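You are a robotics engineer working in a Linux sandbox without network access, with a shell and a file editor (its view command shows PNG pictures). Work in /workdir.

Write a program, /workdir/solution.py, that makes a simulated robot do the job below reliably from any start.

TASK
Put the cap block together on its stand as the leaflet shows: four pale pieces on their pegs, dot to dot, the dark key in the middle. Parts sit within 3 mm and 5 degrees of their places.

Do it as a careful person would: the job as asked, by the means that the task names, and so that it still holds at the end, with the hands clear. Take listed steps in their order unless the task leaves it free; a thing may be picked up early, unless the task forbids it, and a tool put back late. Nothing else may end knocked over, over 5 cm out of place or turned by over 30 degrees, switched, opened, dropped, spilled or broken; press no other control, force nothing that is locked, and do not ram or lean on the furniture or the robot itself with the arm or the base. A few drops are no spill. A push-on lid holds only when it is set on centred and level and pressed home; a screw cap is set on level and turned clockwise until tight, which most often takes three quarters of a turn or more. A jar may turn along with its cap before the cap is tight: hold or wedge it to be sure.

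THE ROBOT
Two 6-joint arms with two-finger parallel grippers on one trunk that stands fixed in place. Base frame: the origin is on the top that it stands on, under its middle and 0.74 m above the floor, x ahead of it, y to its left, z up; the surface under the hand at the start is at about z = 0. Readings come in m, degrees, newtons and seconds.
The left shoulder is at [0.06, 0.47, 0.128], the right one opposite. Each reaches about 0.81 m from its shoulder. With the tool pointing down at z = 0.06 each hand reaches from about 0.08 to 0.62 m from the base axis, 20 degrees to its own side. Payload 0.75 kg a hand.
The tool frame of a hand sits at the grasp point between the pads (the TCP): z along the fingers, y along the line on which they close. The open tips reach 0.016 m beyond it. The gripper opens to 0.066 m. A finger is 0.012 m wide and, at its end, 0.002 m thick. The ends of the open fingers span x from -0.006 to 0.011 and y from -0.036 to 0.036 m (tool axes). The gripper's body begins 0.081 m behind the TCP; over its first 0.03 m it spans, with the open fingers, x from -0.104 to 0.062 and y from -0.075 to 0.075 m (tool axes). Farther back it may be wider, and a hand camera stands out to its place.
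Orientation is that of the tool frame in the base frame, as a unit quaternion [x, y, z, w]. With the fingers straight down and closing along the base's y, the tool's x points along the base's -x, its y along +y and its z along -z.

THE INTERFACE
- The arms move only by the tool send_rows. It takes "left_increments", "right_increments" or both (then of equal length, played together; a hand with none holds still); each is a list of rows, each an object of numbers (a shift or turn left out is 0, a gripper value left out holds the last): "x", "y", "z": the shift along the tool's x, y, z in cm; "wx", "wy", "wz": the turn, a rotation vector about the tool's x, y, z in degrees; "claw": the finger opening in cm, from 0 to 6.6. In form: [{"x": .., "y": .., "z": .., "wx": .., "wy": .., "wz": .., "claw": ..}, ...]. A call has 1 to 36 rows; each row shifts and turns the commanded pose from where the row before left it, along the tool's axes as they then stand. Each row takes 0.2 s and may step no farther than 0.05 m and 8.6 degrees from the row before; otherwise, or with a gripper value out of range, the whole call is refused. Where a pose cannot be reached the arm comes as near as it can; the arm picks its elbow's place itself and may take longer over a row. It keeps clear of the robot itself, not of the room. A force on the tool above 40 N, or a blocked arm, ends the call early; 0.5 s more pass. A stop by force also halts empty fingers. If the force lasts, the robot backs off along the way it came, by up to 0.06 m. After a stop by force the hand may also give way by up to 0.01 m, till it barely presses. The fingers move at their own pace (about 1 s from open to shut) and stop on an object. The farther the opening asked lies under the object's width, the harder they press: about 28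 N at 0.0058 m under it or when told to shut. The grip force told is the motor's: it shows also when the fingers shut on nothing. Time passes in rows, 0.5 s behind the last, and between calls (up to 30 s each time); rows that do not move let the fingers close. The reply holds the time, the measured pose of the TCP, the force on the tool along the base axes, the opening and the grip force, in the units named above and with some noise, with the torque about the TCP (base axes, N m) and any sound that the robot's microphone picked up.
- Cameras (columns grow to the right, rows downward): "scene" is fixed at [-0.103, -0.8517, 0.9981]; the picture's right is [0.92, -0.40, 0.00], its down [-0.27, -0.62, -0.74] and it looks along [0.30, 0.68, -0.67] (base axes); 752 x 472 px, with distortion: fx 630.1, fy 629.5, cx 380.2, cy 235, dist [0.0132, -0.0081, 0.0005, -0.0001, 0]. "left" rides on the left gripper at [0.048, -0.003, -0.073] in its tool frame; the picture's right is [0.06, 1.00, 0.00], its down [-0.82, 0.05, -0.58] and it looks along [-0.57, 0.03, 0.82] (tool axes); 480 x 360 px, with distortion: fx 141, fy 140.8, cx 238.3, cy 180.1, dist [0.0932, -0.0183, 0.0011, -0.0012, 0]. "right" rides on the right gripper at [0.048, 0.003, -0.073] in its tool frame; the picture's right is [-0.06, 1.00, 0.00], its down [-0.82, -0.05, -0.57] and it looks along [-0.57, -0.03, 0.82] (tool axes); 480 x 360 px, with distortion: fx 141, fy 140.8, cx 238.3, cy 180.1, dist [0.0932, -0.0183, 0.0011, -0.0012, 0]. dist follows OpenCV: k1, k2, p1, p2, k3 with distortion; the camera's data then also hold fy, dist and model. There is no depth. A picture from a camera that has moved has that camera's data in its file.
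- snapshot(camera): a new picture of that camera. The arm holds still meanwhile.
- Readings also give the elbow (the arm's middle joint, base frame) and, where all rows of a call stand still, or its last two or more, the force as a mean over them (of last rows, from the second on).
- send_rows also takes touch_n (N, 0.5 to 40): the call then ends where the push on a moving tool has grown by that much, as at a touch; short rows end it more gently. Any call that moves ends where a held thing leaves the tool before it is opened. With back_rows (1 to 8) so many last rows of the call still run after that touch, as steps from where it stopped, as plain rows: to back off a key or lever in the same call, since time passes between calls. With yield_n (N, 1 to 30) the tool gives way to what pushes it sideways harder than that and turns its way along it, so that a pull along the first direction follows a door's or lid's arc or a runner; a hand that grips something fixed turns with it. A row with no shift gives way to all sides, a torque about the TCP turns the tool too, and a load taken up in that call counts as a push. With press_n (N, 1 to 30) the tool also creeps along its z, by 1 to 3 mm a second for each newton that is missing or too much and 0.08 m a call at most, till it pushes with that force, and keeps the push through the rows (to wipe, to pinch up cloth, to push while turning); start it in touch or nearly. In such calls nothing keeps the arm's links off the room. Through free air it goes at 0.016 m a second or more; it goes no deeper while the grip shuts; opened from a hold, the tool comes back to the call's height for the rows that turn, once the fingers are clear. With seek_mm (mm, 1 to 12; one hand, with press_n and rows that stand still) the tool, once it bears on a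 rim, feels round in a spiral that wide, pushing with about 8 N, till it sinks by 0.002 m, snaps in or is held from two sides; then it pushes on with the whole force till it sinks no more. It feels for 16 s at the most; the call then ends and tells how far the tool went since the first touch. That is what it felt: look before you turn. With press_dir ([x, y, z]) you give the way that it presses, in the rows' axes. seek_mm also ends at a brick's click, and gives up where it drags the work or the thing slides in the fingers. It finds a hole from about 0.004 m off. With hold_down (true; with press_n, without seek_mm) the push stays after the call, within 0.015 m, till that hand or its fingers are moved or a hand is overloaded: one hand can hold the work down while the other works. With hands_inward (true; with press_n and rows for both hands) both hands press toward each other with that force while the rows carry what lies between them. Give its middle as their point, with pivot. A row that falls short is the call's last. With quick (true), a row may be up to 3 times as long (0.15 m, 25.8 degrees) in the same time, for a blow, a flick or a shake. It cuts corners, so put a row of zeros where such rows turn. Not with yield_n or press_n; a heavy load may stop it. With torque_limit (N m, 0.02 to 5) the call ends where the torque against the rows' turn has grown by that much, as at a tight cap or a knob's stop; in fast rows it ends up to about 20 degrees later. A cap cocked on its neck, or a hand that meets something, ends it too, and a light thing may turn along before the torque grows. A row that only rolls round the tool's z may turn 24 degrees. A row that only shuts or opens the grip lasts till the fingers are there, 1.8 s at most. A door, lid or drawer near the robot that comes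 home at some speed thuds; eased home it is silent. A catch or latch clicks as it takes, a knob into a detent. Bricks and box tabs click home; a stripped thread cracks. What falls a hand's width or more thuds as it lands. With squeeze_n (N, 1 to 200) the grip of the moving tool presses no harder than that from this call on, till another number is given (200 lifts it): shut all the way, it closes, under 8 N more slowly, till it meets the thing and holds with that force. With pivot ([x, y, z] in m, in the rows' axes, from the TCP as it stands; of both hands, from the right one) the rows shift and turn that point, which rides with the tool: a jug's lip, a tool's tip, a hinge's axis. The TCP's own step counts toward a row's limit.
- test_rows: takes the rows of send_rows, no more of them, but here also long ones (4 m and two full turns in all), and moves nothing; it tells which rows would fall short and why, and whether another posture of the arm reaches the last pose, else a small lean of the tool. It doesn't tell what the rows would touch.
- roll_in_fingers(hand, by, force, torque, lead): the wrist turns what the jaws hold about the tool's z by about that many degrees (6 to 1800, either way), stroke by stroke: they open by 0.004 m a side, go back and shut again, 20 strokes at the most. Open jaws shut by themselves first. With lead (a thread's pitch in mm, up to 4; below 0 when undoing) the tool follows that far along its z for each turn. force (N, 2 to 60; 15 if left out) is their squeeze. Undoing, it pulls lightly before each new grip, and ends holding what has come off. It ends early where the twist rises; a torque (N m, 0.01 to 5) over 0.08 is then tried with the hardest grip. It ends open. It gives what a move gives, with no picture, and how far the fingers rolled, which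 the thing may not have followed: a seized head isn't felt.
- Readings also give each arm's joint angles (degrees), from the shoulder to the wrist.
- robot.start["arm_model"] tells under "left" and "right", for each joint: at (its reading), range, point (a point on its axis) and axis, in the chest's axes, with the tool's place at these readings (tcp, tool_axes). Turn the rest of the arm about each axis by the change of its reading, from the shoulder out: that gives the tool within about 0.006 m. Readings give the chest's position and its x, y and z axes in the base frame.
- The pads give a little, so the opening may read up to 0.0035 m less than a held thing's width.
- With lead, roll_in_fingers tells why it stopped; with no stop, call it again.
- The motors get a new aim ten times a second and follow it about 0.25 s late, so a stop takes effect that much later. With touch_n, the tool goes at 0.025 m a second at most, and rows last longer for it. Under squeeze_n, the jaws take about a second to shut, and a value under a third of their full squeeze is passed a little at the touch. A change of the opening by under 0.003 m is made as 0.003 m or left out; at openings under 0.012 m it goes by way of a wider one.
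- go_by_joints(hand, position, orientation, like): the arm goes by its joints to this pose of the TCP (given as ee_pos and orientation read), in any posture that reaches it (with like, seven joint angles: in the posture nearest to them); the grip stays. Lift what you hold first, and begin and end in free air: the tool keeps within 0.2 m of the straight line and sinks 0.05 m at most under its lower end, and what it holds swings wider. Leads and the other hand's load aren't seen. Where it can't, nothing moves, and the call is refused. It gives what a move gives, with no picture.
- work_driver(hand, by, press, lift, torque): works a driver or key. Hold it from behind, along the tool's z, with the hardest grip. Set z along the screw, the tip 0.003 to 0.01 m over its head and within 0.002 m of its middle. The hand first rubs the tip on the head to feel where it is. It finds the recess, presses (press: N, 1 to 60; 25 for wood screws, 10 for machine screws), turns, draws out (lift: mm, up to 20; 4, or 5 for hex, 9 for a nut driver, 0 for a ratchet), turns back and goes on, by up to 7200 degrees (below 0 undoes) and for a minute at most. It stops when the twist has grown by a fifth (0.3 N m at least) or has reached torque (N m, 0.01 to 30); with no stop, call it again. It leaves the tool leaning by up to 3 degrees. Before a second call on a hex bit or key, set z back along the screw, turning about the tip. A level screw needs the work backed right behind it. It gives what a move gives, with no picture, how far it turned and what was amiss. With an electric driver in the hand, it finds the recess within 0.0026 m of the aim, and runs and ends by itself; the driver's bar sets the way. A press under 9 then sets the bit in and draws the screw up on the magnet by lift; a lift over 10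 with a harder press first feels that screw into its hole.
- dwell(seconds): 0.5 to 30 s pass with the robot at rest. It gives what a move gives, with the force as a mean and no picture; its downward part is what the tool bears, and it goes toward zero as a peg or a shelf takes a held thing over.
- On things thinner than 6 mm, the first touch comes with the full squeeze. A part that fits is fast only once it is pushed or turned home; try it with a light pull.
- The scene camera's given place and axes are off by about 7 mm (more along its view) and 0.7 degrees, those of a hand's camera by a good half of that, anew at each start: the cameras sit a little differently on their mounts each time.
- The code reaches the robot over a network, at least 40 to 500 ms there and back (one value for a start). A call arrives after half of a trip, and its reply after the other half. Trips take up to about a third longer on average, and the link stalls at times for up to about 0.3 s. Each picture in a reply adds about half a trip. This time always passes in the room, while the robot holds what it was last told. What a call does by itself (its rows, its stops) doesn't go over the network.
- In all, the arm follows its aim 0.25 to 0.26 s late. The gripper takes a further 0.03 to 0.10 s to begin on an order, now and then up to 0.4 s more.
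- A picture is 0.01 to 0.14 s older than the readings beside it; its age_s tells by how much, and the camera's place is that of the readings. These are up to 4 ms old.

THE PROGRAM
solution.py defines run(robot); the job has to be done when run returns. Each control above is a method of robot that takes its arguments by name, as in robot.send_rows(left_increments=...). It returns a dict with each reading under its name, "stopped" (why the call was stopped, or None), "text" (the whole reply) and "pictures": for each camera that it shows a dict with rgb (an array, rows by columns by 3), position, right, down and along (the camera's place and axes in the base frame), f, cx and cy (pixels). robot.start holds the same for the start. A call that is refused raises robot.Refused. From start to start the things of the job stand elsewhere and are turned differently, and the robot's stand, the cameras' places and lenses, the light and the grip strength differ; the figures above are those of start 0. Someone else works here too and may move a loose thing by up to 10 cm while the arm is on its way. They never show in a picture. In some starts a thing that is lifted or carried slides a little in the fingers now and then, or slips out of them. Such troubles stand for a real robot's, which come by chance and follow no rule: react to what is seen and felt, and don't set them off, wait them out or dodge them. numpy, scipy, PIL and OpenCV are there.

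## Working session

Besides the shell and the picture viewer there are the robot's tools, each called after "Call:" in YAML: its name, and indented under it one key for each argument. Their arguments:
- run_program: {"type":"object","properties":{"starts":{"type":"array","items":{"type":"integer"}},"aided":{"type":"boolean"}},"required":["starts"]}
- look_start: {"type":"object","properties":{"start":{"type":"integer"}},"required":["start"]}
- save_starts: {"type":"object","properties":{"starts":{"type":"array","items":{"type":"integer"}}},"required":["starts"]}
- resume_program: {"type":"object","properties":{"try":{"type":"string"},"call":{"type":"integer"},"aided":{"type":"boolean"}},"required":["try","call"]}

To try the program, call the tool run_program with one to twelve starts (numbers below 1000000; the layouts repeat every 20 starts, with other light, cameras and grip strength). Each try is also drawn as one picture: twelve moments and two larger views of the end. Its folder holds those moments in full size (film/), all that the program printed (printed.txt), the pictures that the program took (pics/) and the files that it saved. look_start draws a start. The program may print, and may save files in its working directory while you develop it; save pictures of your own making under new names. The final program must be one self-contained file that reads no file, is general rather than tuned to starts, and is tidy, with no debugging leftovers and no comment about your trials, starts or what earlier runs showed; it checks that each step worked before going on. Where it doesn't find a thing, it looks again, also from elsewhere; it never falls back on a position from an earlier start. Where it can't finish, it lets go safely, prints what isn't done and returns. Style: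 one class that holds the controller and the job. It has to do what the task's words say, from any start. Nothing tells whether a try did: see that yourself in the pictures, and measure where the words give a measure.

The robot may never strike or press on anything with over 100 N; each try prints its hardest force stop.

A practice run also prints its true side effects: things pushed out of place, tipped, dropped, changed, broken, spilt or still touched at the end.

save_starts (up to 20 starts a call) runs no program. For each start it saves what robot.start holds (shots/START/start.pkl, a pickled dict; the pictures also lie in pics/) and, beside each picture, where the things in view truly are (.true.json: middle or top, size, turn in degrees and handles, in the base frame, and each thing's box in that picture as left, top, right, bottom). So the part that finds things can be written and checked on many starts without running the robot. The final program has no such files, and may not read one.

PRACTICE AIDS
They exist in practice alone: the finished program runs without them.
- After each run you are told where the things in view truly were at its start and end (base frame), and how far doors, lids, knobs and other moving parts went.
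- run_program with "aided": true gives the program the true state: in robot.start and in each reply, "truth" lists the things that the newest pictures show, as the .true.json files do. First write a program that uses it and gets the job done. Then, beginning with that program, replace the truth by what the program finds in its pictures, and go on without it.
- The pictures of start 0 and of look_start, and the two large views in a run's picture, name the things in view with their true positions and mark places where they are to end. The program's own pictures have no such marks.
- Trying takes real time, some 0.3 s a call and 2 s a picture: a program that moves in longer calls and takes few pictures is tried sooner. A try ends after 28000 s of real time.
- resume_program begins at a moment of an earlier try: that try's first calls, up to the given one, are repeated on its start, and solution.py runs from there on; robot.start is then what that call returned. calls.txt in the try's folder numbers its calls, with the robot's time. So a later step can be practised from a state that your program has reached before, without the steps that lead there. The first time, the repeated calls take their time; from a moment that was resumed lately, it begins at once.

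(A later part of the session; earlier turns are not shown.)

```bash
cd /workdir; ls; wc -l src/*; cat build.sh; cat src/a_head.py
```

```text
build.sh
dev
pics
runs
shots
solution.py
src
src_v1
src_v2
start0
v
  441 src/a_head.py
  350 src/b_vision.py
  316 src/c_motion.py
  331 src/d_job.py
 1438 total
#!/bin/bash
cd /workdir
if [ "$1" = final ]; then cat src/[a-d]_*.py > solution.py; else cat src/[a-d]_*.py dev/dbg.py > solution.py; fi
python3 -c "import ast;ast.parse(open('/workdir/solution.py').read())" && wc -l solution.py
"""Puts the cap block together: brow, nape, both sides and then the key.

One Kalman filter holds the arms' calibration and the poses of the stand and the pieces. Every
picture corrects it, by matching the outlines of the known shapes. All pieces are described in
the frame of the finished block (origin in the middle of the stand's top, x toward the nape, y
toward the green dot), so a piece is home when its frame coincides with the stand's.
"""
import heapq
from collections import Counter
from functools import lru_cache
from itertools import chain, islice, product
from types import SimpleNamespace

import cv2
import numpy as np
from scipy.spatial import ConvexHull
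from scipy.spatial.transform import Rotation

DEG = np.pi / 180
PIECES = ("brow", "nape", "green side", "black side", "key")
THINGS = ("stand",) + PIECES
SIDE = {"left": 1, "right": -1}

# The block and its stand (m).
HEIGHT = 0.08732
HALF_WIDTH = 0.0246
SLOT_FOOT, SLOT_SLOPE = 0.0182, 0.0985
STAND_TOP = 0.05
PEG_TOP = 0.015
LEAFLET = np.array([(x, y, z) for x, z in ((0, 0), (0.134, 0.265), (0.193, 0)) for y in (-0.21, 0.21)])

# The directions in a piece's frame that can point down after it has fallen over.
FALLEN = {"brow": [(0, 1, 0), (0, -1, 0), (1, 0, SLOT_SLOPE), (-0.93, 0, 0.37)],
          "nape": [(0, 1, 0), (0, -1, 0), (-1, 0, SLOT_SLOPE), (0.88, 0, 0.47)],
          "green side": [(0, -1, 0), (0, 0.98, 0.18)],
          "black side": [(0, 1, 0), (0, -0.98, 0.18)],
          "key": [(0, 1, 0), (1, 0, -SLOT_SLOPE), (0.02, 0, 1)]}

# The arms.
JOINT_RANGE = DEG * np.array([[-170, 170], [-98, 66], [24, 172], [-170, 170], [8, 122], [-170, 170]])
UPPER_ARM, FOREARM, HAND_LENGTH = np.array([0.0596, 0, 0.3]), 0.3, 0.1997
OPEN, PUSH_OPENING = 0.066, 0.024
LATTICE = 0.02
UP = np.array([0.0, 0.0, 1.0])
DOWN = np.diag([-1.0, 1.0, -1.0])
SAG = DEG * np.array([0, -1.0, -0.45, 0, 0, 0])
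FRICTION = DEG * np.array([0.13, 0.6, 0.38, 0.15, 0.15, 0.15])

# Where the fingers hold each piece, and where it waits before it is let down into its place.
GRIP_POINT = {"brow": (-0.055, 0, 0.047), "nape": (0.053, 0, 0.047), "green side": (0, 0.051, 0.05),
              "black side": (0, -0.051, 0.05), "key": (0, 0, 0.08)}
STAGING = {"brow": (0, 0, 0.04), "nape": (0, 0, 0.04), "green side": (0, 0.022, 0.04),
           "black side": (0, -0.022, 0.04), "key": (0, 0, HEIGHT + 0.022)}

# Ways for a hand to look at a point: distance (m), and the tool's lean, slant and roll (degrees).
VIEWS = ((0.25, 10, 0, 0), (0.22, 20, 25, 75), (0.22, 5, 0, 140), (0.22, 40, 0, 0), (0.22, 20, -25, -75),
         (0.22, 20, -25, 0), (0.22, 20, 25, 0), (0.22, 10, 0, -140), (0.25, 30, 0, 90), (0.25, 30, 0, -90))
MOVES = 50

# Six filter states belong to each of these: a hand's joint offsets, or a frame's turn and shift.
STATES = ([hand + part for hand in SIDE for part in ("", " base", " camera")]
          + ["scene camera"] + list(THINGS))
SLOT = {name: slice(6 * i, 6 * i + 6) for i, name in enumerate(STATES)}


def turn(x=0.0, y=0.0, z=0.0):
    return cv2.Rodrigues(np.array([x, y, z], float))[0]


def turn_vector(matrix):
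    return Rotation.from_matrix(matrix[:3, :3]).as_rotvec()


def pose(rotation=np.eye(3), position=(0, 0, 0)):
    result = np.eye(4)
    result[:3, :3], result[:3, 3] = rotation, position
    return result


def shift(x=0.0, y=0.0, z=0.0):
    return pose(position=(x, y, z))


def invert(frame):
    return pose(frame[:3, :3].T, -frame[:3, :3].T @ frame[:3, 3])


def apply(frame, points):
    return np.asarray(points) @ frame[:3, :3].T + frame[:3, 3]


def unit(vectors):
    return vectors / np.maximum(np.linalg.norm(vectors, axis=-1, keepdims=True), 1e-12)


def spread(degrees, millimetres):
    """Variances of a frame's turn and shift."""
    return np.diag(np.r_[np.ones(3) * degrees * DEG, np.ones(3) * millimetres / 1000] ** 2)


def on_table(degrees, millimetres):
    """Variances of a thing that can only turn and slide on the table."""
    return spread(np.array([0.02, 0.02, degrees]), np.array([millimetres, millimetres, 0.1]))


def about(point, vector):
    """A turn about an axis through a point."""
    return pose(turn(*vector), point) @ shift(*-np.asarray(point))


def resting(place):
    """Whether a piece stands upright on the table."""
    return tilt(place) < 0.5 * DEG and abs(place[2, 3]) < 0.002


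def tilt(place):
    return np.arccos(np.clip(place[2, 2], -1, 1))


def arm_frames(hand, joints):
    """Tool pose at these joint angles, and the twist that each joint gives."""
    swivel = np.array([0.0, 0.0, -SIDE[hand]])
    hinge = np.array([0.0, 1.0, 0.0])
    links = ((0.06, 0.47 * SIDE[hand], 0.128), 0, UPPER_ARM, (0, 0, FOREARM), 0, 0)
    frame, twists = np.eye(4), []
    for link, axis, angle in zip(links, (swivel, hinge, hinge, swivel, hinge, swivel), joints):
        frame = frame @ pose(turn(*axis * angle), link)
        axis = frame[:3, :3] @ axis
        twists.append(np.r_[axis, np.cross(frame[:3, 3], axis)])
    return frame @ shift(z=HAND_LENGTH), np.array(twists).T


def arm_joints(hand, tool):
    """Joint angles for a tool pose; out of reach, the elbow comes out straight."""
    wrist = apply(tool, (0, 0, -HAND_LENGTH)) - (0.06, 0.47 * SIDE[hand], 0.128)
    upper, crook = np.linalg.norm(UPPER_ARM), np.arctan2(UPPER_ARM[0], UPPER_ARM[2])
    bend = np.arccos(np.clip((wrist @ wrist - upper ** 2 - FOREARM ** 2) / (2 * upper * FOREARM), -1, 1))
    waist = np.arctan2(wrist[1], wrist[0])
    shoulder = (np.arctan2(np.hypot(*wrist[:2]), wrist[2]) - crook
                - np.arctan2(FOREARM * np.sin(bend), upper + FOREARM * np.cos(bend)))
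    rest = (turn(z=waist) @ turn(y=shoulder + bend + crook)).T @ tool[:3, :3]
    sign = -SIDE[hand]
    return np.array([sign * waist, shoulder, bend + crook, sign * np.arctan2(rest[1, 2], rest[0, 2]),
                     np.arccos(np.clip(rest[2, 2], -1, 1)), sign * np.arctan2(rest[2, 1], -rest[2, 0])])


def reachable(joints):
    return bool(np.all((joints > JOINT_RANGE[:, 0]) & (joints < JOINT_RANGE[:, 1])))


def gap(first, second):
    """Distance and angle between two poses."""
    return np.linalg.norm(first[:3, 3] - second[:3, 3]), np.linalg.norm(turn_vector(invert(first) @ second))


def sweep(first, second):
    """About how far the hand's outermost points move between two poses."""
    length, angle = gap(first, second)
    return max(length, 0.12 * angle)


def rows_between(start, end):
    """Rows that take the commanded pose from one place to the next within the step limits."""
    length, angle = gap(start, end)
    count = int(max(length / 0.045, angle / (8 * DEG))) + 1
    step = invert(start) @ end
    spin = turn_vector(step) / count
    return [dict(zip(("x", "y", "z", "wx", "wy", "wz"),
                     np.r_[100 * turn(*-spin * i) @ step[:3, 3] / count, spin / DEG].tolist()))
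            for i in range(count)]


def finger_points(opening):
    """Points on both fingers, in the tool's frame."""
    return np.array([(0.002 + x * min(0.006 + 0.3 * back, 0.025), side * (opening / 2 + y * (0.003 + 0.36 * back)),
                      0.016 - back)
                     for back, x, y, side in product(np.linspace(0, 0.08, 9), (-1, 0, 1), (0, 1), (-1, 1))])


def body_points():
    """Points on the gripper's rail, its two camera housings and the wrist, in the tool's frame."""
    rail = product((-0.027, 0, 0.027), np.linspace(-0.076, 0.076, 9), (-0.081, -0.125))
    front = product((0.045, 0.064), (-0.02, 0, 0.02), (-0.07, -0.1))
    back = product((-0.05, -0.08, -0.106), (-0.026, 0, 0.026), (-0.098, -0.14))
    return np.r_[list(rail), list(front), list(back), ring(0.05, 0.05, -0.17, 8), ring(0.05, 0.05, -0.22, 8)]


def cut(points, plane):
    """Corners of a convex body's part behind the plane (normal, offset)."""
    triangles = ConvexHull(points).simplices
    height = points @ plane[:3] + plane[3]
    a, b = triangles.ravel(), np.roll(triangles, 1, axis=1).ravel()
    a, b = a[height[a] * height[b] < 0], b[height[a] * height[b] < 0]
    share = (height[a] / (height[a] - height[b]))[:, None]
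    points = np.r_[points[height <= 0], points[a] + share * (points[b] - points[a])]
    return points[ConvexHull(points).vertices]


def solid(corners, normals=np.empty((0, 3))):
    """Planes that enclose these points closely."""
    directions = [d for d in product((-1, -0.4, 0, 0.4, 1), repeat=3) if np.abs(d).max() == 1]
    normals = unit(np.r_[directions, normals])
    return np.c_[normals, -(corners @ normals.T).max(0)]


def distance(planes, points):
    """Lower bound of each point's distance from a solid; negative inside."""
    return (points @ planes[:, :3].T + planes[:, 3]).max(-1)


def ring(a, b, z=0.0, count=32):
    angles = np.arange(count) * 2 * np.pi / count
    return np.c_[a * np.cos(angles), b * np.sin(angles), np.full(count, z)]


def dot(colour, centre, normal, radius):
    normal = unit(np.array(normal, float))
    across = np.linalg.svd(normal[None])[2][1:]
    return SimpleNamespace(colour=colour, centre=np.array(centre), normal=normal, radius=radius,
                           corners=centre + ring(radius, radius)[:, :2] @ across)


def make_grips(name):
    """Tool poses in a piece's frame, across its flat sides; each with a cost for being off its middle."""
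    along = (0, 0.015, -0.015, 0.028, -0.028) if "side" in name else (0,) if name == "key" else (0, 0.012, -0.012)
    return [(shift(x, 0, z) @ pose(turn(y=lean * DEG) @ turn(z=flip) @ DOWN, GRIP_POINT[name]), 40 * abs(x) + 60 * z)
            for x, z, lean, flip in product(along, (0, 0.007) if "side" in name else (0,),
                                            (0, 7, -7, 14, -14, 22, -22, 30, -30, 38, -38, 46, -46), (0, np.pi))]


def laid(shape, down):
    """Pose of a piece that rests on the table at the origin, with this direction of it pointing down."""
    down = unit(np.array(down, float))
    rotation = turn(*unit(np.cross(UP, down)) * np.arccos(-down[2]))
    return pose(rotation, np.r_[-(rotation @ shape.centre)[:2], -(shape.corners @ rotation[2]).min()])


def make_shapes():
    """The stand's top and the five pieces, which are cut from one dome."""
    level, angle = np.meshgrid(np.sin(np.linspace(0, np.pi / 2, 24)), np.arange(96) * np.pi / 48)
    radius = (1 - level ** 3.539) ** (1 / 2.566)
    dome = np.stack([0.09532 * radius * np.cos(angle) - 0.00612 * level - 0.00037 * level ** 2,
                     0.07797 * radius * np.sin(angle) * (1 + 0.0434 * np.cos(angle)),
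                     HEIGHT * level], -1).reshape(-1, 3)
    strip = [(0, 1, 0, -HALF_WIDTH), (0, -1, 0, -HALF_WIDTH)]
    cuts = {"brow": strip + [(1, 0, SLOT_SLOPE, SLOT_FOOT)],
            "nape": strip + [(-1, 0, SLOT_SLOPE, SLOT_FOOT)],
            "green side": [(0, -1, 0, HALF_WIDTH)],
            "black side": [(0, 1, 0, HALF_WIDTH)],
            "key": strip + [(s, 0, -SLOT_SLOPE, 0.0003 - SLOT_FOOT) for s in (1, -1)]}
    dots = {"brow": [dot("red", (-0.0777, 0, 0.0709), (-0.62, 0, 0.79), 0.0064)],
            "nape": [dot("blue", (0.0679, 0, 0.071), (0.57, 0, 0.82), 0.0064)],
            "green side": [dot("green", (-0.0053, 0.05925, 0.0712), (0, 0.67, 0.74), 0.0064)],
            "black side": [dot("black", (-0.0053, -0.05925, 0.0712), (0, -0.67, 0.74), 0.0064)],
            "key": []}
    joint_gaps = {"brow": (0, 0, 0), "nape": (0.001, 0, 0), "green side": (0.0005, 0.0006, 0),
                  "black side": (0.0005, -0.0006, 0), "key": (0.0005, 0, 0)}
    top = ring(0.10665, 0.08965, -0.0012)
    shapes = {"stand": SimpleNamespace(
        corners=top, centre=np.zeros(3), paint="grey", planes=solid(np.r_[top, top - (0, 0, 0.012)]),
        bulk=solid(np.r_[top, top - (0, 0, STAND_TOP), ring(0.085, 0.065, PEG_TOP)]), upright=shift(z=STAND_TOP),
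        dots=[dot(colour, (x, y, 0.0), (0, 0, 1), 0.0045) for colour, x, y in
              (("red", -0.1016, 0), ("blue", 0.1016, 0), ("green", 0, 0.0847), ("black", 0, -0.0847))])}
    for name in PIECES:
        corners, planes = dome, np.array(cuts[name], float)
        for plane in planes:
            corners = cut(corners, plane)
        corners = corners + joint_gaps[name]
        for mark in dots[name]:
            mark.centre, mark.corners = mark.centre + joint_gaps[name], mark.corners + joint_gaps[name]
        planes = solid(corners, planes[:, :3])
        low, high = corners.min(0), corners.max(0)
        grid = np.array(list(product(*(np.linspace(a, b, int((b - a) / 0.015) + 2) for a, b in zip(low, high)))))
        skin = np.r_[corners[np.unique((corners @ planes[:, :3].T).argmax(0))],
                     grid[np.abs(distance(planes, grid) + 0.002) < 0.003]]
        shape = shapes[name] = SimpleNamespace(
            corners=corners, centre=(low + high) / 2, planes=planes, skin=skin, dots=dots[name],
            paint="dark" if name == "key" else "pale", grips=make_grips(name))
        shape.upright, shape.fallen = laid(shape, -UP), [laid(shape, down) for down in FALLEN[name]]
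    key = shapes["key"]
    key.mouth = key.corners[key.corners[:, 2] > 0.9 * HEIGHT] * (1.025, 1.04, 1)
    return shapes


def camera_pose(picture):
    u, _, vt = np.linalg.svd(np.array([picture["right"], picture["down"], picture["along"]], float).T)
    return pose(u @ vt, picture["position"])


def make_view(camera, picture):
    """A picture with its lens, balanced colours and a mask for each paint."""
    rgb = np.asarray(picture["rgb"], np.float32)
    smooth = cv2.GaussianBlur(rgb, (0, 0), 0.7) + 4
    total = smooth.sum(2)
    lit, cast = (total > 90) & (total < 700), (smooth[..., 0] - smooth[..., 2]) / total
    neutral = lit & (np.abs(cast - np.percentile(cast[lit], 25)) < 0.04)
    smooth /= 3 * np.median(smooth[neutral] / total[neutral, None], axis=0)
    red, green, blue = cv2.split(smooth)
    warmth, hue = (red - blue) / (red + blue), (green - blue) / np.maximum(red - blue, 1)
    masks = {"pale": (warmth > 0.07) & (hue > 0.5) & (hue < 1.05) & (red > 45),
             "dark": (warmth > 0.14) & (hue > 0.05) & (hue <= 0.5) & (red > 20),
             "grey": (np.abs(warmth) < 0.09) & (green > 100),
             "white": (np.abs(warmth) < 0.09) & (green > 150)}
    lens = np.array([[picture["f"], 0, picture["cx"]], [0, picture.get("fy", picture["f"]), picture["cy"]],
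                     [0, 0, 1]], float)
    return SimpleNamespace(camera=camera, rgb=rgb, balanced=smooth, lens=lens, f=lens[0, 0],
                           distortion=np.array(picture.get("dist", np.zeros(5)), float),
                           field=1.2 * np.hypot(*lens[:2, 2]) / lens[0, 0],
                           masks={paint: mask.astype(np.float32) for paint, mask in masks.items()},
                           covered=np.zeros(total.shape, np.float32))


def to_pixels(view, rays):
    """Pixels of rays given as (x / z, y / z); rays far outside the field are drawn in to its rim."""
    rays = rays * np.minimum(1, view.field / np.maximum(np.linalg.norm(rays, axis=-1, keepdims=True), 1e-9))
    x, y = rays[..., 0], rays[..., 1]
    k1, k2, p1, p2, k3 = view.distortion
    r2 = x * x + y * y
    gain = 1 + r2 * (k1 + r2 * (k2 + r2 * k3))
    bent = np.stack([x * gain + 2 * p1 * x * y + p2 * (r2 + 2 * x * x),
                     y * gain + 2 * p2 * x * y + p1 * (r2 + 2 * y * y)], -1)
    return bent * np.diag(view.lens)[:2] + view.lens[:2, 2]


def to_ray(view, pixel):
    ray = cv2.undistortPoints(np.array([[pixel]], float), view.lens, view.distortion)
    return np.r_[ray.ravel(), 1]


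def sample(image, pixels):
    pixels = pixels.astype(np.float32).reshape(len(pixels), -1, 2)
    return cv2.remap(image, pixels, None, cv2.INTER_LINEAR, borderMode=cv2.BORDER_REPLICATE)


def outline(view, corners):
    """Evenly spaced points on the outline of a convex body, given in the camera's frame."""
    corners = corners[corners[:, 2] > 0.01]
    if len(corners) < 3:
        return None
    rays = corners[:, :2] / corners[:, 2:]
    first = cv2.convexHull(rays.astype(np.float32), returnPoints=False)[:, 0]
    second = np.roll(first, -1)
    sides = rays[second] - rays[first]
    ends = np.r_[0, np.cumsum(np.linalg.norm(sides, axis=1))]
    along = np.linspace(0, ends[-1], int(np.clip(ends[-1] * view.f / 3, 12, 400)), endpoint=False)
    side = np.searchsorted(ends, along, "right") - 1
    share = ((along - ends[side]) / np.maximum(np.diff(ends)[side], 1e-12))[:, None]
    a, b = corners[first[side]], corners[second[side]]
    near, far = (1 - share) / a[:, 2:], share / b[:, 2:]
    points = (a * near + b * far) / (near + far)
    rays, tangents = points[:, :2] / points[:, 2:], unit(sides[side])
    normals = tangents[:, ::-1] * (1, -1)
    pixels = to_pixels(view, rays)
    outward = unit(to_pixels(view, rays + 1e-4 * tangents) - pixels)[:, ::-1] * (1, -1)
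    scale = ((to_pixels(view, rays + 1e-4 * normals) - pixels) * outward).sum(1) / 1e-4
    inside = ((pixels > 4) & (pixels < np.array(view.covered.shape[::-1]) - 5)).all(1)
    return SimpleNamespace(points=points, rays=rays, normals=normals, pixels=pixels, outward=outward,
                           scale=scale, inside=inside)


def find_edges(view, mask, pixels, outward, reach, glossy):
    """How far outward of each pixel an edge lies, and whether there is one within reach.

    It is the edge of the mask; but where a sheen may hide the paint, any sharp edge right there will do.
    """
    steps = np.arange(-reach - 3, reach + 3.01, 0.5)
    sums = np.cumsum(sample(mask, pixels[:, None] + outward[:, None] * steps[:, None]), axis=1)
    sums = np.pad(sums, ((0, 0), (1, 0)))
    at = np.arange(6, len(steps) - 6)
    drop = (sums[:, at] - sums[:, at - 6] - sums[:, at + 7] + sums[:, at + 1]) / 6
    best = (drop - 0.25 * np.abs(steps[at]) / reach).argmax(1)
    found = drop[np.arange(len(best)), best] > 0.5
    offsets = steps[at][best] * found
    if reach <= 4:
        steps = np.arange(-3.5, 3.51, 0.25)
        for _ in range(2):
            colours = sample(view.rgb, pixels[:, None] + outward[:, None] * (offsets[:, None] + steps)[..., None])
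            contrast = colours[:, 2:7].mean(1) - colours[:, -7:-2].mean(1)
            slope = ((colours[:, 3:-5] - colours[:, 5:-3]) * contrast[:, None]).sum(2)
            slope = np.maximum(slope - 0.3 * slope.max(1, keepdims=True), 0)
            offsets = offsets + slope @ steps[4:-4] / (slope.sum(1) + 1e-9)
        contrast = np.linalg.norm(contrast, axis=1)
        found = np.where(found, contrast > 20, glossy & (contrast > 45) & (np.abs(offsets) < 1.5))
    return offsets, found


def entry_depth(planes, eye, points, margin):
    """Where the rays from the eye enter a solid, in units of each point's distance; inf if they miss."""
    height = planes[:, :3] @ eye + planes[:, 3] - margin
    rate = (points - eye) @ planes[:, :3].T
    depth = -height / np.where(rate == 0, 1e-12, rate)
    enter, leave = np.where(rate < 0, depth, -np.inf).max(1), np.where(rate >= 0, depth, np.inf).min(1)
    return np.where((enter < leave) & (leave > 0), enter, np.inf)


def find_leaflet(sightings):
    """The leaflet's pose from (view, camera pose) pairs: a white border, pale drawings, and the table round its foot."""
    def on_face(points):
        return np.array([LEAFLET[2] * (up, 0, up) + (0, y, 0) for y, up in points])

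    def score(spots):
        total = 0
        for (view, camera), (points, paint, weight) in product(sightings, terms):
            placed = np.exp(1j * spots[:, 2:]) * (points @ (1, 1j, 0)) + spots[:, :2] @ [[1], [1j]]
            local = apply(invert(camera), np.stack(np.broadcast_arrays(placed.real, placed.imag, points[:, 2]), -1))
            pixels = to_pixels(view, local[..., :2] / np.maximum(local[..., 2:], 0.01))
            evidence = np.pad(((view.masks[paint] - 0.4) * (1 - view.covered))[1:-1, 1:-1], 1)
            total += weight * sample(evidence, pixels).mean(1)
        return total

    across, ends = np.linspace(-0.2, 0.2, 9), (-0.2, 0.2)
    terms = ((on_face([*product(across, [0.03]), *product(ends, (0.1, 0.2, 0.3, 0.5))]), "white", 1),
             (on_face(product(across[1:-1], (0.15, 0.25, 0.6))), "pale", 0.5),
             (np.array([*product([-0.012], across, [0]), *product((0, 0.02, 0.04), (-0.225, 0.225), [0])]), "white", -1))
    spots = np.array(list(product(np.arange(0.35, 0.7, 0.008), np.arange(-0.3, 0.3, 0.015), np.arange(-21, 22, 3) * DEG)))
    x, y, yaw = spots[score(spots).argmax()]
    return pose(turn(z=yaw), (x, y, 0))


def colour_name(rgb):
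    red, green, blue = rgb
    if red > 1.6 * green:
        return "red"
    if blue > 1.15 * red and blue > 1.1 * green:
        return "blue"
    if green > 1.08 * red:
        return "green"
    return "black" if red < 90 else None


def slide(image, polygon):
    """Best match of a filled polygon near its place in a padded mask: score and shift in pixels."""
    corner = np.floor(polygon.min(0)).astype(int) - 4
    size = np.ceil(polygon.max(0)).astype(int) + 5 - corner
    inner = cv2.fillPoly(np.zeros(size[::-1], np.float32), [np.int32(np.round(polygon - corner))], 1)
    rim = cv2.dilate(inner, np.ones((7, 7))) - inner
    play = size // 3
    area = cv2.warpAffine(image, np.c_[np.eye(2), play - corner], tuple(int(v) for v in size + 2 * play),
                          flags=cv2.INTER_NEAREST, borderValue=0.5)
    _, score, _, at = cv2.minMaxLoc(cv2.matchTemplate(area, inner / inner.sum() - rim / rim.sum(), cv2.TM_CCORR))
    return score, np.array(at) - play
```

```bash
cd /workdir; cat src/b_vision.py
```

```text
class CapBlockJob:
    """The estimator, the arms' controller and the job."""

    def __init__(self, robot):
        self.robot = robot
        self.shapes = make_shapes()
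        self.random = np.random.default_rng(0)
        self.reply, self.joints = robot.start, {}
        self.command, self.heading, self.sag = {}, {}, dict.fromkeys(SIDE, SAG)
        self.value = {"scene camera": camera_pose(robot.start["pictures"]["scene"])}
        self.parent = {name: None for name in STATES}
        self.covariance = np.zeros((6 * len(STATES),) * 2)
        self.loosen("scene camera", spread(0.7, 8))
        self.mount, self.doubted, self.working = {}, set(), None
        self.key_evidence, self.leaflet = 0.0, None
        self.setbacks = Counter()
        self.body = body_points()
        self.mast = solid(np.r_[ring(0.055, 0.055), ring(0.055, 0.055, 0.1), ring(0.05, 0.05, 0.6) - (0.15, 0, 0)])
        for hand in SIDE:
            tool = self.read_tool(hand)
            self.joints[hand] = arm_joints(hand, tool)
            self.mount[hand] = invert(tool) @ camera_pose(robot.start["pictures"][hand])
            self.value.update({hand: np.zeros(6), hand + " base": pose(), hand + " camera": self.mount[hand]})
            self.parent[hand + " camera"] = hand
            self.loosen(hand, np.diag((np.array([1, 0.6, 0.8, 4, 3, 3]) * DEG) ** 2))
            self.loosen(hand + " base", spread(0.4, np.array([6, 6, 2])))
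            self.loosen(hand + " camera", spread(0.4, 4))

    # ---- What is believed -------------------------------------------------------------------

    def read_tool(self, hand):
        return pose(Rotation.from_quat(self.reply[hand + "_orientation"]).as_matrix(), self.reply[hand + "_ee_pos"])

    def opening(self, hand):
        return self.reply[hand + "_grip_width"]

    def pivot(self, name):
        """The point of a frame about which its uncertainty turns."""
        if name.endswith("base"):
            return np.array([0.06, 0.47 * SIDE[name.split()[0]], 0.0])
        return self.shapes[name].centre if name in THINGS else np.zeros(3)

    def frame(self, name):
        """A frame's pose in the base frame, and its twist for a unit of each filter state."""
        if name is None:
            return pose(), np.zeros((6, len(self.covariance)))
        if name in SIDE:
            above, twists = self.frame(name + " base")
            tool, twists[:, SLOT[name]] = arm_frames(name, self.joints[name] + self.value[name])
            return above @ tool, twists
        above, twists = self.frame(self.parent[name])
        place, axes = above @ self.value[name], above[:3, :3]
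        lever = np.cross(apply(place, self.pivot(name)), axes.T).T
        twists[:, SLOT[name]] = np.block([[axes, np.zeros((3, 3))], [lever, axes]])
        return place, twists

    def where(self, name):
        return self.frame(name)[0]

    def known(self):
        return [name for name in THINGS if name in self.value]

    def held(self, hand):
        return next((name for name in PIECES if self.parent[name] == hand), None)

    def loosen(self, name, variance):
        self.covariance = self.covariance.copy()
        self.covariance[SLOT[name], SLOT[name]] += variance

    def assume(self, name, parent, place, variance):
        """Forgets what was known of a thing and starts anew from this pose."""
        self.parent[name], self.value[name] = parent, place
        keep = np.ones(len(self.covariance))
        keep[SLOT[name]] = 0
        self.covariance = self.covariance * np.outer(keep, keep)
        self.loosen(name, variance)

    def attach(self, name, parent):
        """Lets a thing ride with another frame from now on."""
        place, twists = self.frame(name)
        above, carried = self.frame(parent)
        self.parent[name], self.value[name] = parent, invert(above) @ place
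        change = np.eye(len(self.covariance))
        change[SLOT[name]] = np.linalg.solve(self.frame(name)[1][:, SLOT[name]], twists - carried)
        self.covariance = change @ self.covariance @ change.T

    def belief(self):
        return dict(self.value), dict(self.parent), self.covariance

    def restore(self, belief):
        self.value, self.parent, self.covariance = dict(belief[0]), dict(belief[1]), belief[2]

    def correct(self, values, state):
        """Sets the believed values to these, corrected by a filter state."""
        for name, value in values.items():
            step = state[SLOT[name]]
            if name in SIDE:
                self.value[name] = value + step
            else:
                self.value[name] = shift(*step[3:]) @ about(apply(value, self.pivot(name)), step[:3]) @ value

    # ---- Seeing -----------------------------------------------------------------------------

    def take_view(self, camera):
        picture = self.robot.snapshot(camera=camera)["pictures"][camera]
        view = make_view(camera, picture)
        if camera in SIDE:
            self.joints[camera] = view.joints = arm_joints(camera, camera_pose(picture) @ invert(self.mount[camera]))
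            self.loosen(camera, np.eye(6) * (0.03 * DEG) ** 2)
            tips = apply(invert(self.value[camera + " camera"]),
                         [(0.008, s * self.opening(camera) / 2, 0.016) for s in (-1, 1)])
            for tip, out in zip(to_pixels(view, tips[:, :2] / tips[:, 2:]), (-1, 1)):
                finger = tip + np.array([(0, 0), (300, 0), (300, 250), (75, 250)]) * (out, 1)
                cv2.fillPoly(view.covered, [np.int32(finger)], 1)
            view.covered = cv2.dilate(view.covered, np.ones((17, 17)))
        return view

    def in_sight(self, view, name, points, pixels, on_outline):
        """Which of a thing's points no finger hides, and no other thing hides or blends with."""
        free = sample(view.covered, pixels)[:, 0] == 0
        if view.camera in SIDE:
            across = apply(invert(self.where(view.camera)), points)[:, 1]
            free |= np.abs(across) < self.opening(view.camera) / 2 + 0.004
        eye = self.where(view.camera + " camera")[:3, 3]
        for other in set(self.known()) - {name}:
            inward, shape = invert(self.where(other)), self.shapes[other]
            blends = on_outline and shape.paint == self.shapes[name].paint
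            depth = entry_depth(shape.planes, apply(inward, eye), apply(inward, points), 0.002 if blends else -0.001)
            free &= depth > (1e6 if blends else 1)
        return free

    def visible_dots(self, view, name):
        """A thing's dots that face the camera, each with its pixel and its radius in pixels."""
        place, result = self.where(name), []
        local = invert(self.where(view.camera + " camera")) @ place
        for mark in self.shapes[name].dots:
            centre = apply(local, mark.centre)
            if centre[2] > 0.02 and local[:3, :3] @ mark.normal @ unit(centre) < -0.35:
                pixel = to_pixels(view, centre[None, :2] / centre[2])
                inside = np.all((pixel > 2) & (pixel < np.array(view.covered.shape[::-1]) - 3))
                if inside and self.in_sight(view, name, apply(place, mark.centre[None]), pixel, False)[0]:
                    result.append((mark, pixel, mark.radius * view.f / centre[2]))
        return result

    def traced(self, name):
        """The corners whose outline shows: of the seated key, only its top with the dark joints round it."""
        shape = self.shapes[name]
        return shape.mouth if name == "key" and self.parent[name] == "stand" else shape.corners

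    def match(self, view, name, limit):
        """Compares a thing's outline with the picture: misses in pixels, their noise and their gradients."""
        shape = self.shapes[name]
        (camera, camera_twists), (place, twists) = self.frame(view.camera + " camera"), self.frame(name)
        twists, local, mask = twists - camera_twists, invert(camera) @ place, view.masks[shape.paint]
        parts = [(self.traced(name), mask, True)]
        if limit <= 4:
            parts += [(mark.corners, 1 - mask, False) for mark, _, size in self.visible_dots(view, name) if size > 4]
        result = SimpleNamespace(misses=[], noise=[], gradients=[], tested=0, hits=0, near=0, seen=0.0, reach=0.0)
        for corners, mask, on_outline in parts:
            line = outline(view, apply(local, corners))
            if line is None or not line.inside.any():
                continue
            points, depth = apply(camera, line.points), line.points[:, 2]
            usable = line.inside & self.in_sight(view, name, points, line.pixels, on_outline)
            if shape.paint == "dark":
                usable &= sample(view.balanced, line.pixels - 2 * line.outward)[:, 0].max(1) > 26
            if not usable.any():
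                continue
            push = np.c_[line.normals, -(line.normals * line.rays).sum(1)] * (line.scale / depth)[:, None]
            push = push @ camera[:3, :3].T
            gradients = np.c_[np.cross(points, push), push] @ twists
            doubt = np.sqrt(((gradients[usable] @ self.covariance) * gradients[usable]).sum(1).mean())
            reach = min(limit, max(3.0, 3 * doubt))
            misses, found = find_edges(view, mask, line.pixels, line.outward, reach, on_outline and name != "stand")
            misses += 0.12 if shape.paint == "dark" else -0.1
            found &= usable & (sample(view.covered, line.pixels + line.outward * misses[:, None])[:, 0]
                               <= sample(view.covered, line.pixels)[:, 0])
            noise = np.hypot(max(0.4, (reach - 2) / 3), 0.0002 * line.scale / depth)
            result.misses.append(misses[found])
            result.noise.append(noise[found])
            result.gradients.append(gradients[found])
            result.tested += usable.sum()
            result.hits += (found & (np.abs(misses) < 2.5 * noise)).sum()
            result.near += (found & (np.abs(misses) < 5 * noise)).sum()
            if on_outline:
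                result.seen, result.reach = usable.mean(), reach
        result.share, result.agrees = result.hits / max(result.tested, 1), result.near > 0.6 * result.tested
        return result

    def fit(self, view, names, state=None):
        """Corrects the belief by a picture, from coarse to fine, and tells how well each thing matched."""
        values, identity = dict(self.value), np.eye(len(self.covariance))
        state = np.zeros(len(identity)) if state is None else state
        limit, fine_rounds, covariance = 40.0, 0, self.covariance
        while True:
            self.correct(values, state)
            matches = {name: self.match(view, name, limit) for name in names}
            if fine_rounds == 2 or not any(m.misses for m in matches.values()):
                self.covariance = (covariance + covariance.T) / 2
                return matches
            misses, noise, gradients = (np.concatenate(sum((getattr(m, key) for m in matches.values()), []))
                                        for key in ("misses", "noise", "gradients"))
            wanted = misses + gradients @ state
            for _ in range(4):
                weighted = gradients.T / (noise ** 2 + (wanted - gradients @ state) ** 2)
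                covariance = np.linalg.solve(identity + self.covariance @ weighted @ gradients, self.covariance)
                state = covariance @ weighted @ wanted
            fine_rounds += limit <= 3
            limit = max(3.0, 0.72 * max(m.reach for m in matches.values()))

    def fit_widely(self, view, names, tries):
        """Fits from several starting points within the uncertainty, until all the things match."""
        before, best = self.belief(), None
        for attempt in range(tries):
            state = self.random.multivariate_normal(np.zeros(len(before[2])), before[2], check_valid="ignore")
            self.restore(before)
            matches = self.fit(view, names, state * (attempt > 0))
            hits, tested = (sum(getattr(m, key) for m in matches.values()) for key in ("hits", "tested"))
            if best is None or hits > best[0]:
                best = hits, self.belief(), matches
            if hits >= 0.7 * tested:
                break
        self.restore(best[1])
        return best[2]

    def guesses(self, view, name, stances):
        """Poses in these stances at which a thing would explain an unclaimed patch of its paint, best first."""
        shape, camera = self.shapes[name], self.where(view.camera + " camera")
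        inward, unknown = invert(camera), view.covered.copy()
        for other in set(self.known()) - self.doubted - {name}:
            line = outline(view, apply(inward @ self.where(other), self.traced(other)))
            if line and (self.shapes[other].paint == shape.paint or self.parent[other] in SIDE):
                cv2.fillPoly(unknown, [np.int32(line.pixels + 2 * line.outward)], 1)
        image = np.where(unknown > 0, np.float32(0.5), view.masks[shape.paint])
        patches = cv2.morphologyEx(np.uint8(image == 1), cv2.MORPH_OPEN, np.ones((3, 3)))
        _, _, boxes, middles = cv2.connectedComponentsWithStats(patches)

        def guess(pixel, stance):
            for _ in range(2):
                ray = camera[:3, :3] @ to_ray(view, pixel)
                x, y, _ = camera[:3, 3] + ray * (apply(stance, shape.centre)[2] - camera[2, 3]) / min(ray[2], -1e-6)
                place = shift(x, y) @ stance
                line = -0.1 < x < 0.7 and abs(y) < 0.6 and outline(view, apply(inward @ place, shape.corners))
                score, move = slide(image, line.pixels) if line else (0, 0)
                if score < 0.35:
                    return 0, None
                pixel = pixel + move
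            return score, place

        found = []
        for pixel, stance in product(middles[1:][boxes[1:, 4] > 50], stances):
            scores, places = zip(*(guess(pixel, pose(turn(z=yaw * DEG)) @ stance) for yaw in range(0, 360, 15)))
            peaks = (scores > np.roll(scores, 1)) & (scores >= np.roll(scores, -1))
            found += [(scores[index], places[index]) for index in np.flatnonzero(peaks)]
        return [place for _, place in sorted(found, key=lambda item: -item[0])]

    def hypotheses(self, view, name):
        """Where a thing may be, as (parent, pose, variance, how odd that would be), the likeliest kinds first."""
        shape, anyhow = self.shapes[name], spread(15, 15)
        upright = self.guesses(view, name, [shape.upright])
        yield from ((None, place, on_table(10, 12), 0.0) for place in upright[:8])
        if name == "stand" or name not in self.value or "stand" not in self.value:
            return
        stand = self.where("stand")
        yield "stand", pose(), spread(0.3, 0.5), 0.0
        fallen = self.guesses(view, name, shape.fallen)
        yield from ((None, place, on_table(10, 12) + spread(2, 1), 0.1) for place in fallen[:12])
        raised = self.guesses(view, name, [shift(z=STAND_TOP + 0.01) @ s for s in [shape.upright] + shape.fallen])
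        raised = [place for place in raised if np.linalg.norm((apply(place, shape.centre) - stand[:3, 3])[:2]) < 0.13]
        stuck = [stand @ shift(z=height) for height in (PEG_TOP, 0.05, HEIGHT)]
        yield from ((None, place, anyhow, 0.3) for place in upright[:4] + fallen[:8] + raised[:6] + stuck)

    def search(self, view, name):
        """Looks for a thing all over the picture; the belief changes only if it is found."""
        before, best, lost = self.belief(), (0, None, 0), name in self.value
        for parent, place, variance, oddity in self.hypotheses(view, name):
            if oddity and best[2] > 0.9:
                break
            self.assume(name, parent, place, variance)
            match = self.fit(view, [name])[name]
            right = [colour_name(sample(view.balanced, pixel)[0, 0]) == mark.colour
                     for mark, pixel, _ in self.visible_dots(view, name)]
            identified = np.mean(right) > 0.6 if right else lost or name == "key"
            shown = match.tested >= 30 if parent else match.seen > 0.45
            possible = parent or name == "stand" or self.room(name, self.where(name)) > -0.01
            score = (3 * match.share - 2 - oddity) * match.tested
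            if identified and shown and possible and match.share > 0.7 + oddity / 2 and score > best[0]:
                best = score, self.belief(), match.share * (oddity == 0)
            self.restore(before)
        if best[1]:
            self.restore(best[1])
            self.doubted.discard(name)
            self.key_evidence *= name != "key"
        return bool(best[1])

    def refit(self, view, name):
        """Fits a piece that matches poorly both as it was and as if shifted; tells whether either holds."""
        before, held = self.belief(), self.parent[name] in SIDE
        best, belief = self.fit(view, [name])[name], self.belief()
        for scale in (1, 3) if held else (1,) if best.seen > 0.3 and not self.parent[name] else ():
            self.restore(before)
            self.loosen(name, spread(4 * scale, 4 * scale) if held else on_table(4, 5))
            shifted = self.fit_widely(view, [name], 8 if held else 1)[name]
            if shifted.share > max(best.share + 0.12, 0.65) and shifted.hits > best.hits:
                best, belief = shifted, self.belief()
            if best.share > 0.75:
                break
        agrees = best.agrees and (self.parent[name] or resting(self.value[name]) or best.share > 0.8)
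        self.restore(belief if agrees else before)
        return agrees

    def weigh_key(self, view):
        """Weighs which way round the key is, from the slight slope of its top."""
        before, place = self.belief(), self.value["key"]
        places, costs = (place, place @ about(self.shapes["key"].centre, np.pi * UP)), []
        for guess in places:
            self.assume("key", None, guess, on_table(1, 1))
            match = self.fit(view, ["key"])["key"]
            costs.append(np.log1p((np.concatenate(match.misses + [[1.0]]) / 0.4) ** 2).mean() * match.tested)
            self.restore(before)
        self.key_evidence += costs[1] - costs[0]
        if self.key_evidence < 0:
            self.value["key"], self.key_evidence = places[1], -self.key_evidence

    def observe(self, camera):
        """Takes a picture and updates the belief; returns the things that it confirms."""
        view = self.view = self.take_view(camera)
        if camera in SIDE and self.held(camera):
            self.loosen(self.held(camera), spread(0.2, 0.2))
        before, names = self.belief(), [name for name in self.known() if name not in self.doubted]
        uncalibrated = camera in SIDE and np.diag(self.covariance)[SLOT[camera]].max() > (2 * DEG) ** 2
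        matches = self.fit_widely(view, names, 12 if uncalibrated else 1)
        shown = [name for name in names if matches[name].tested >= 15]
        suspects = [name for name in shown if matches[name].share < (0.5 if name == "stand" else 0.85)]
        if suspects:
            self.restore(before)
            self.fit(view, [name for name in names if name not in suspects])
        strays = [name for name in suspects if name == "stand" or not self.refit(view, name)]
        confirmed = set(shown) - set(strays)
        if camera in SIDE and not uncalibrated:
            self.doubted |= {name for name in strays if name != "stand" and self.parent[name] is None
                             and matches[name].seen > (0.4 if resting(self.value[name]) else 0.7)}
        for name in THINGS:
            if (name in self.doubted or name not in self.value) and self.search(view, name):
                confirmed.add(name)
        if camera in SIDE and "key" in confirmed and resting(self.where("key")) and not self.parent["key"]:
            self.weigh_key(view)
        return confirmed
```

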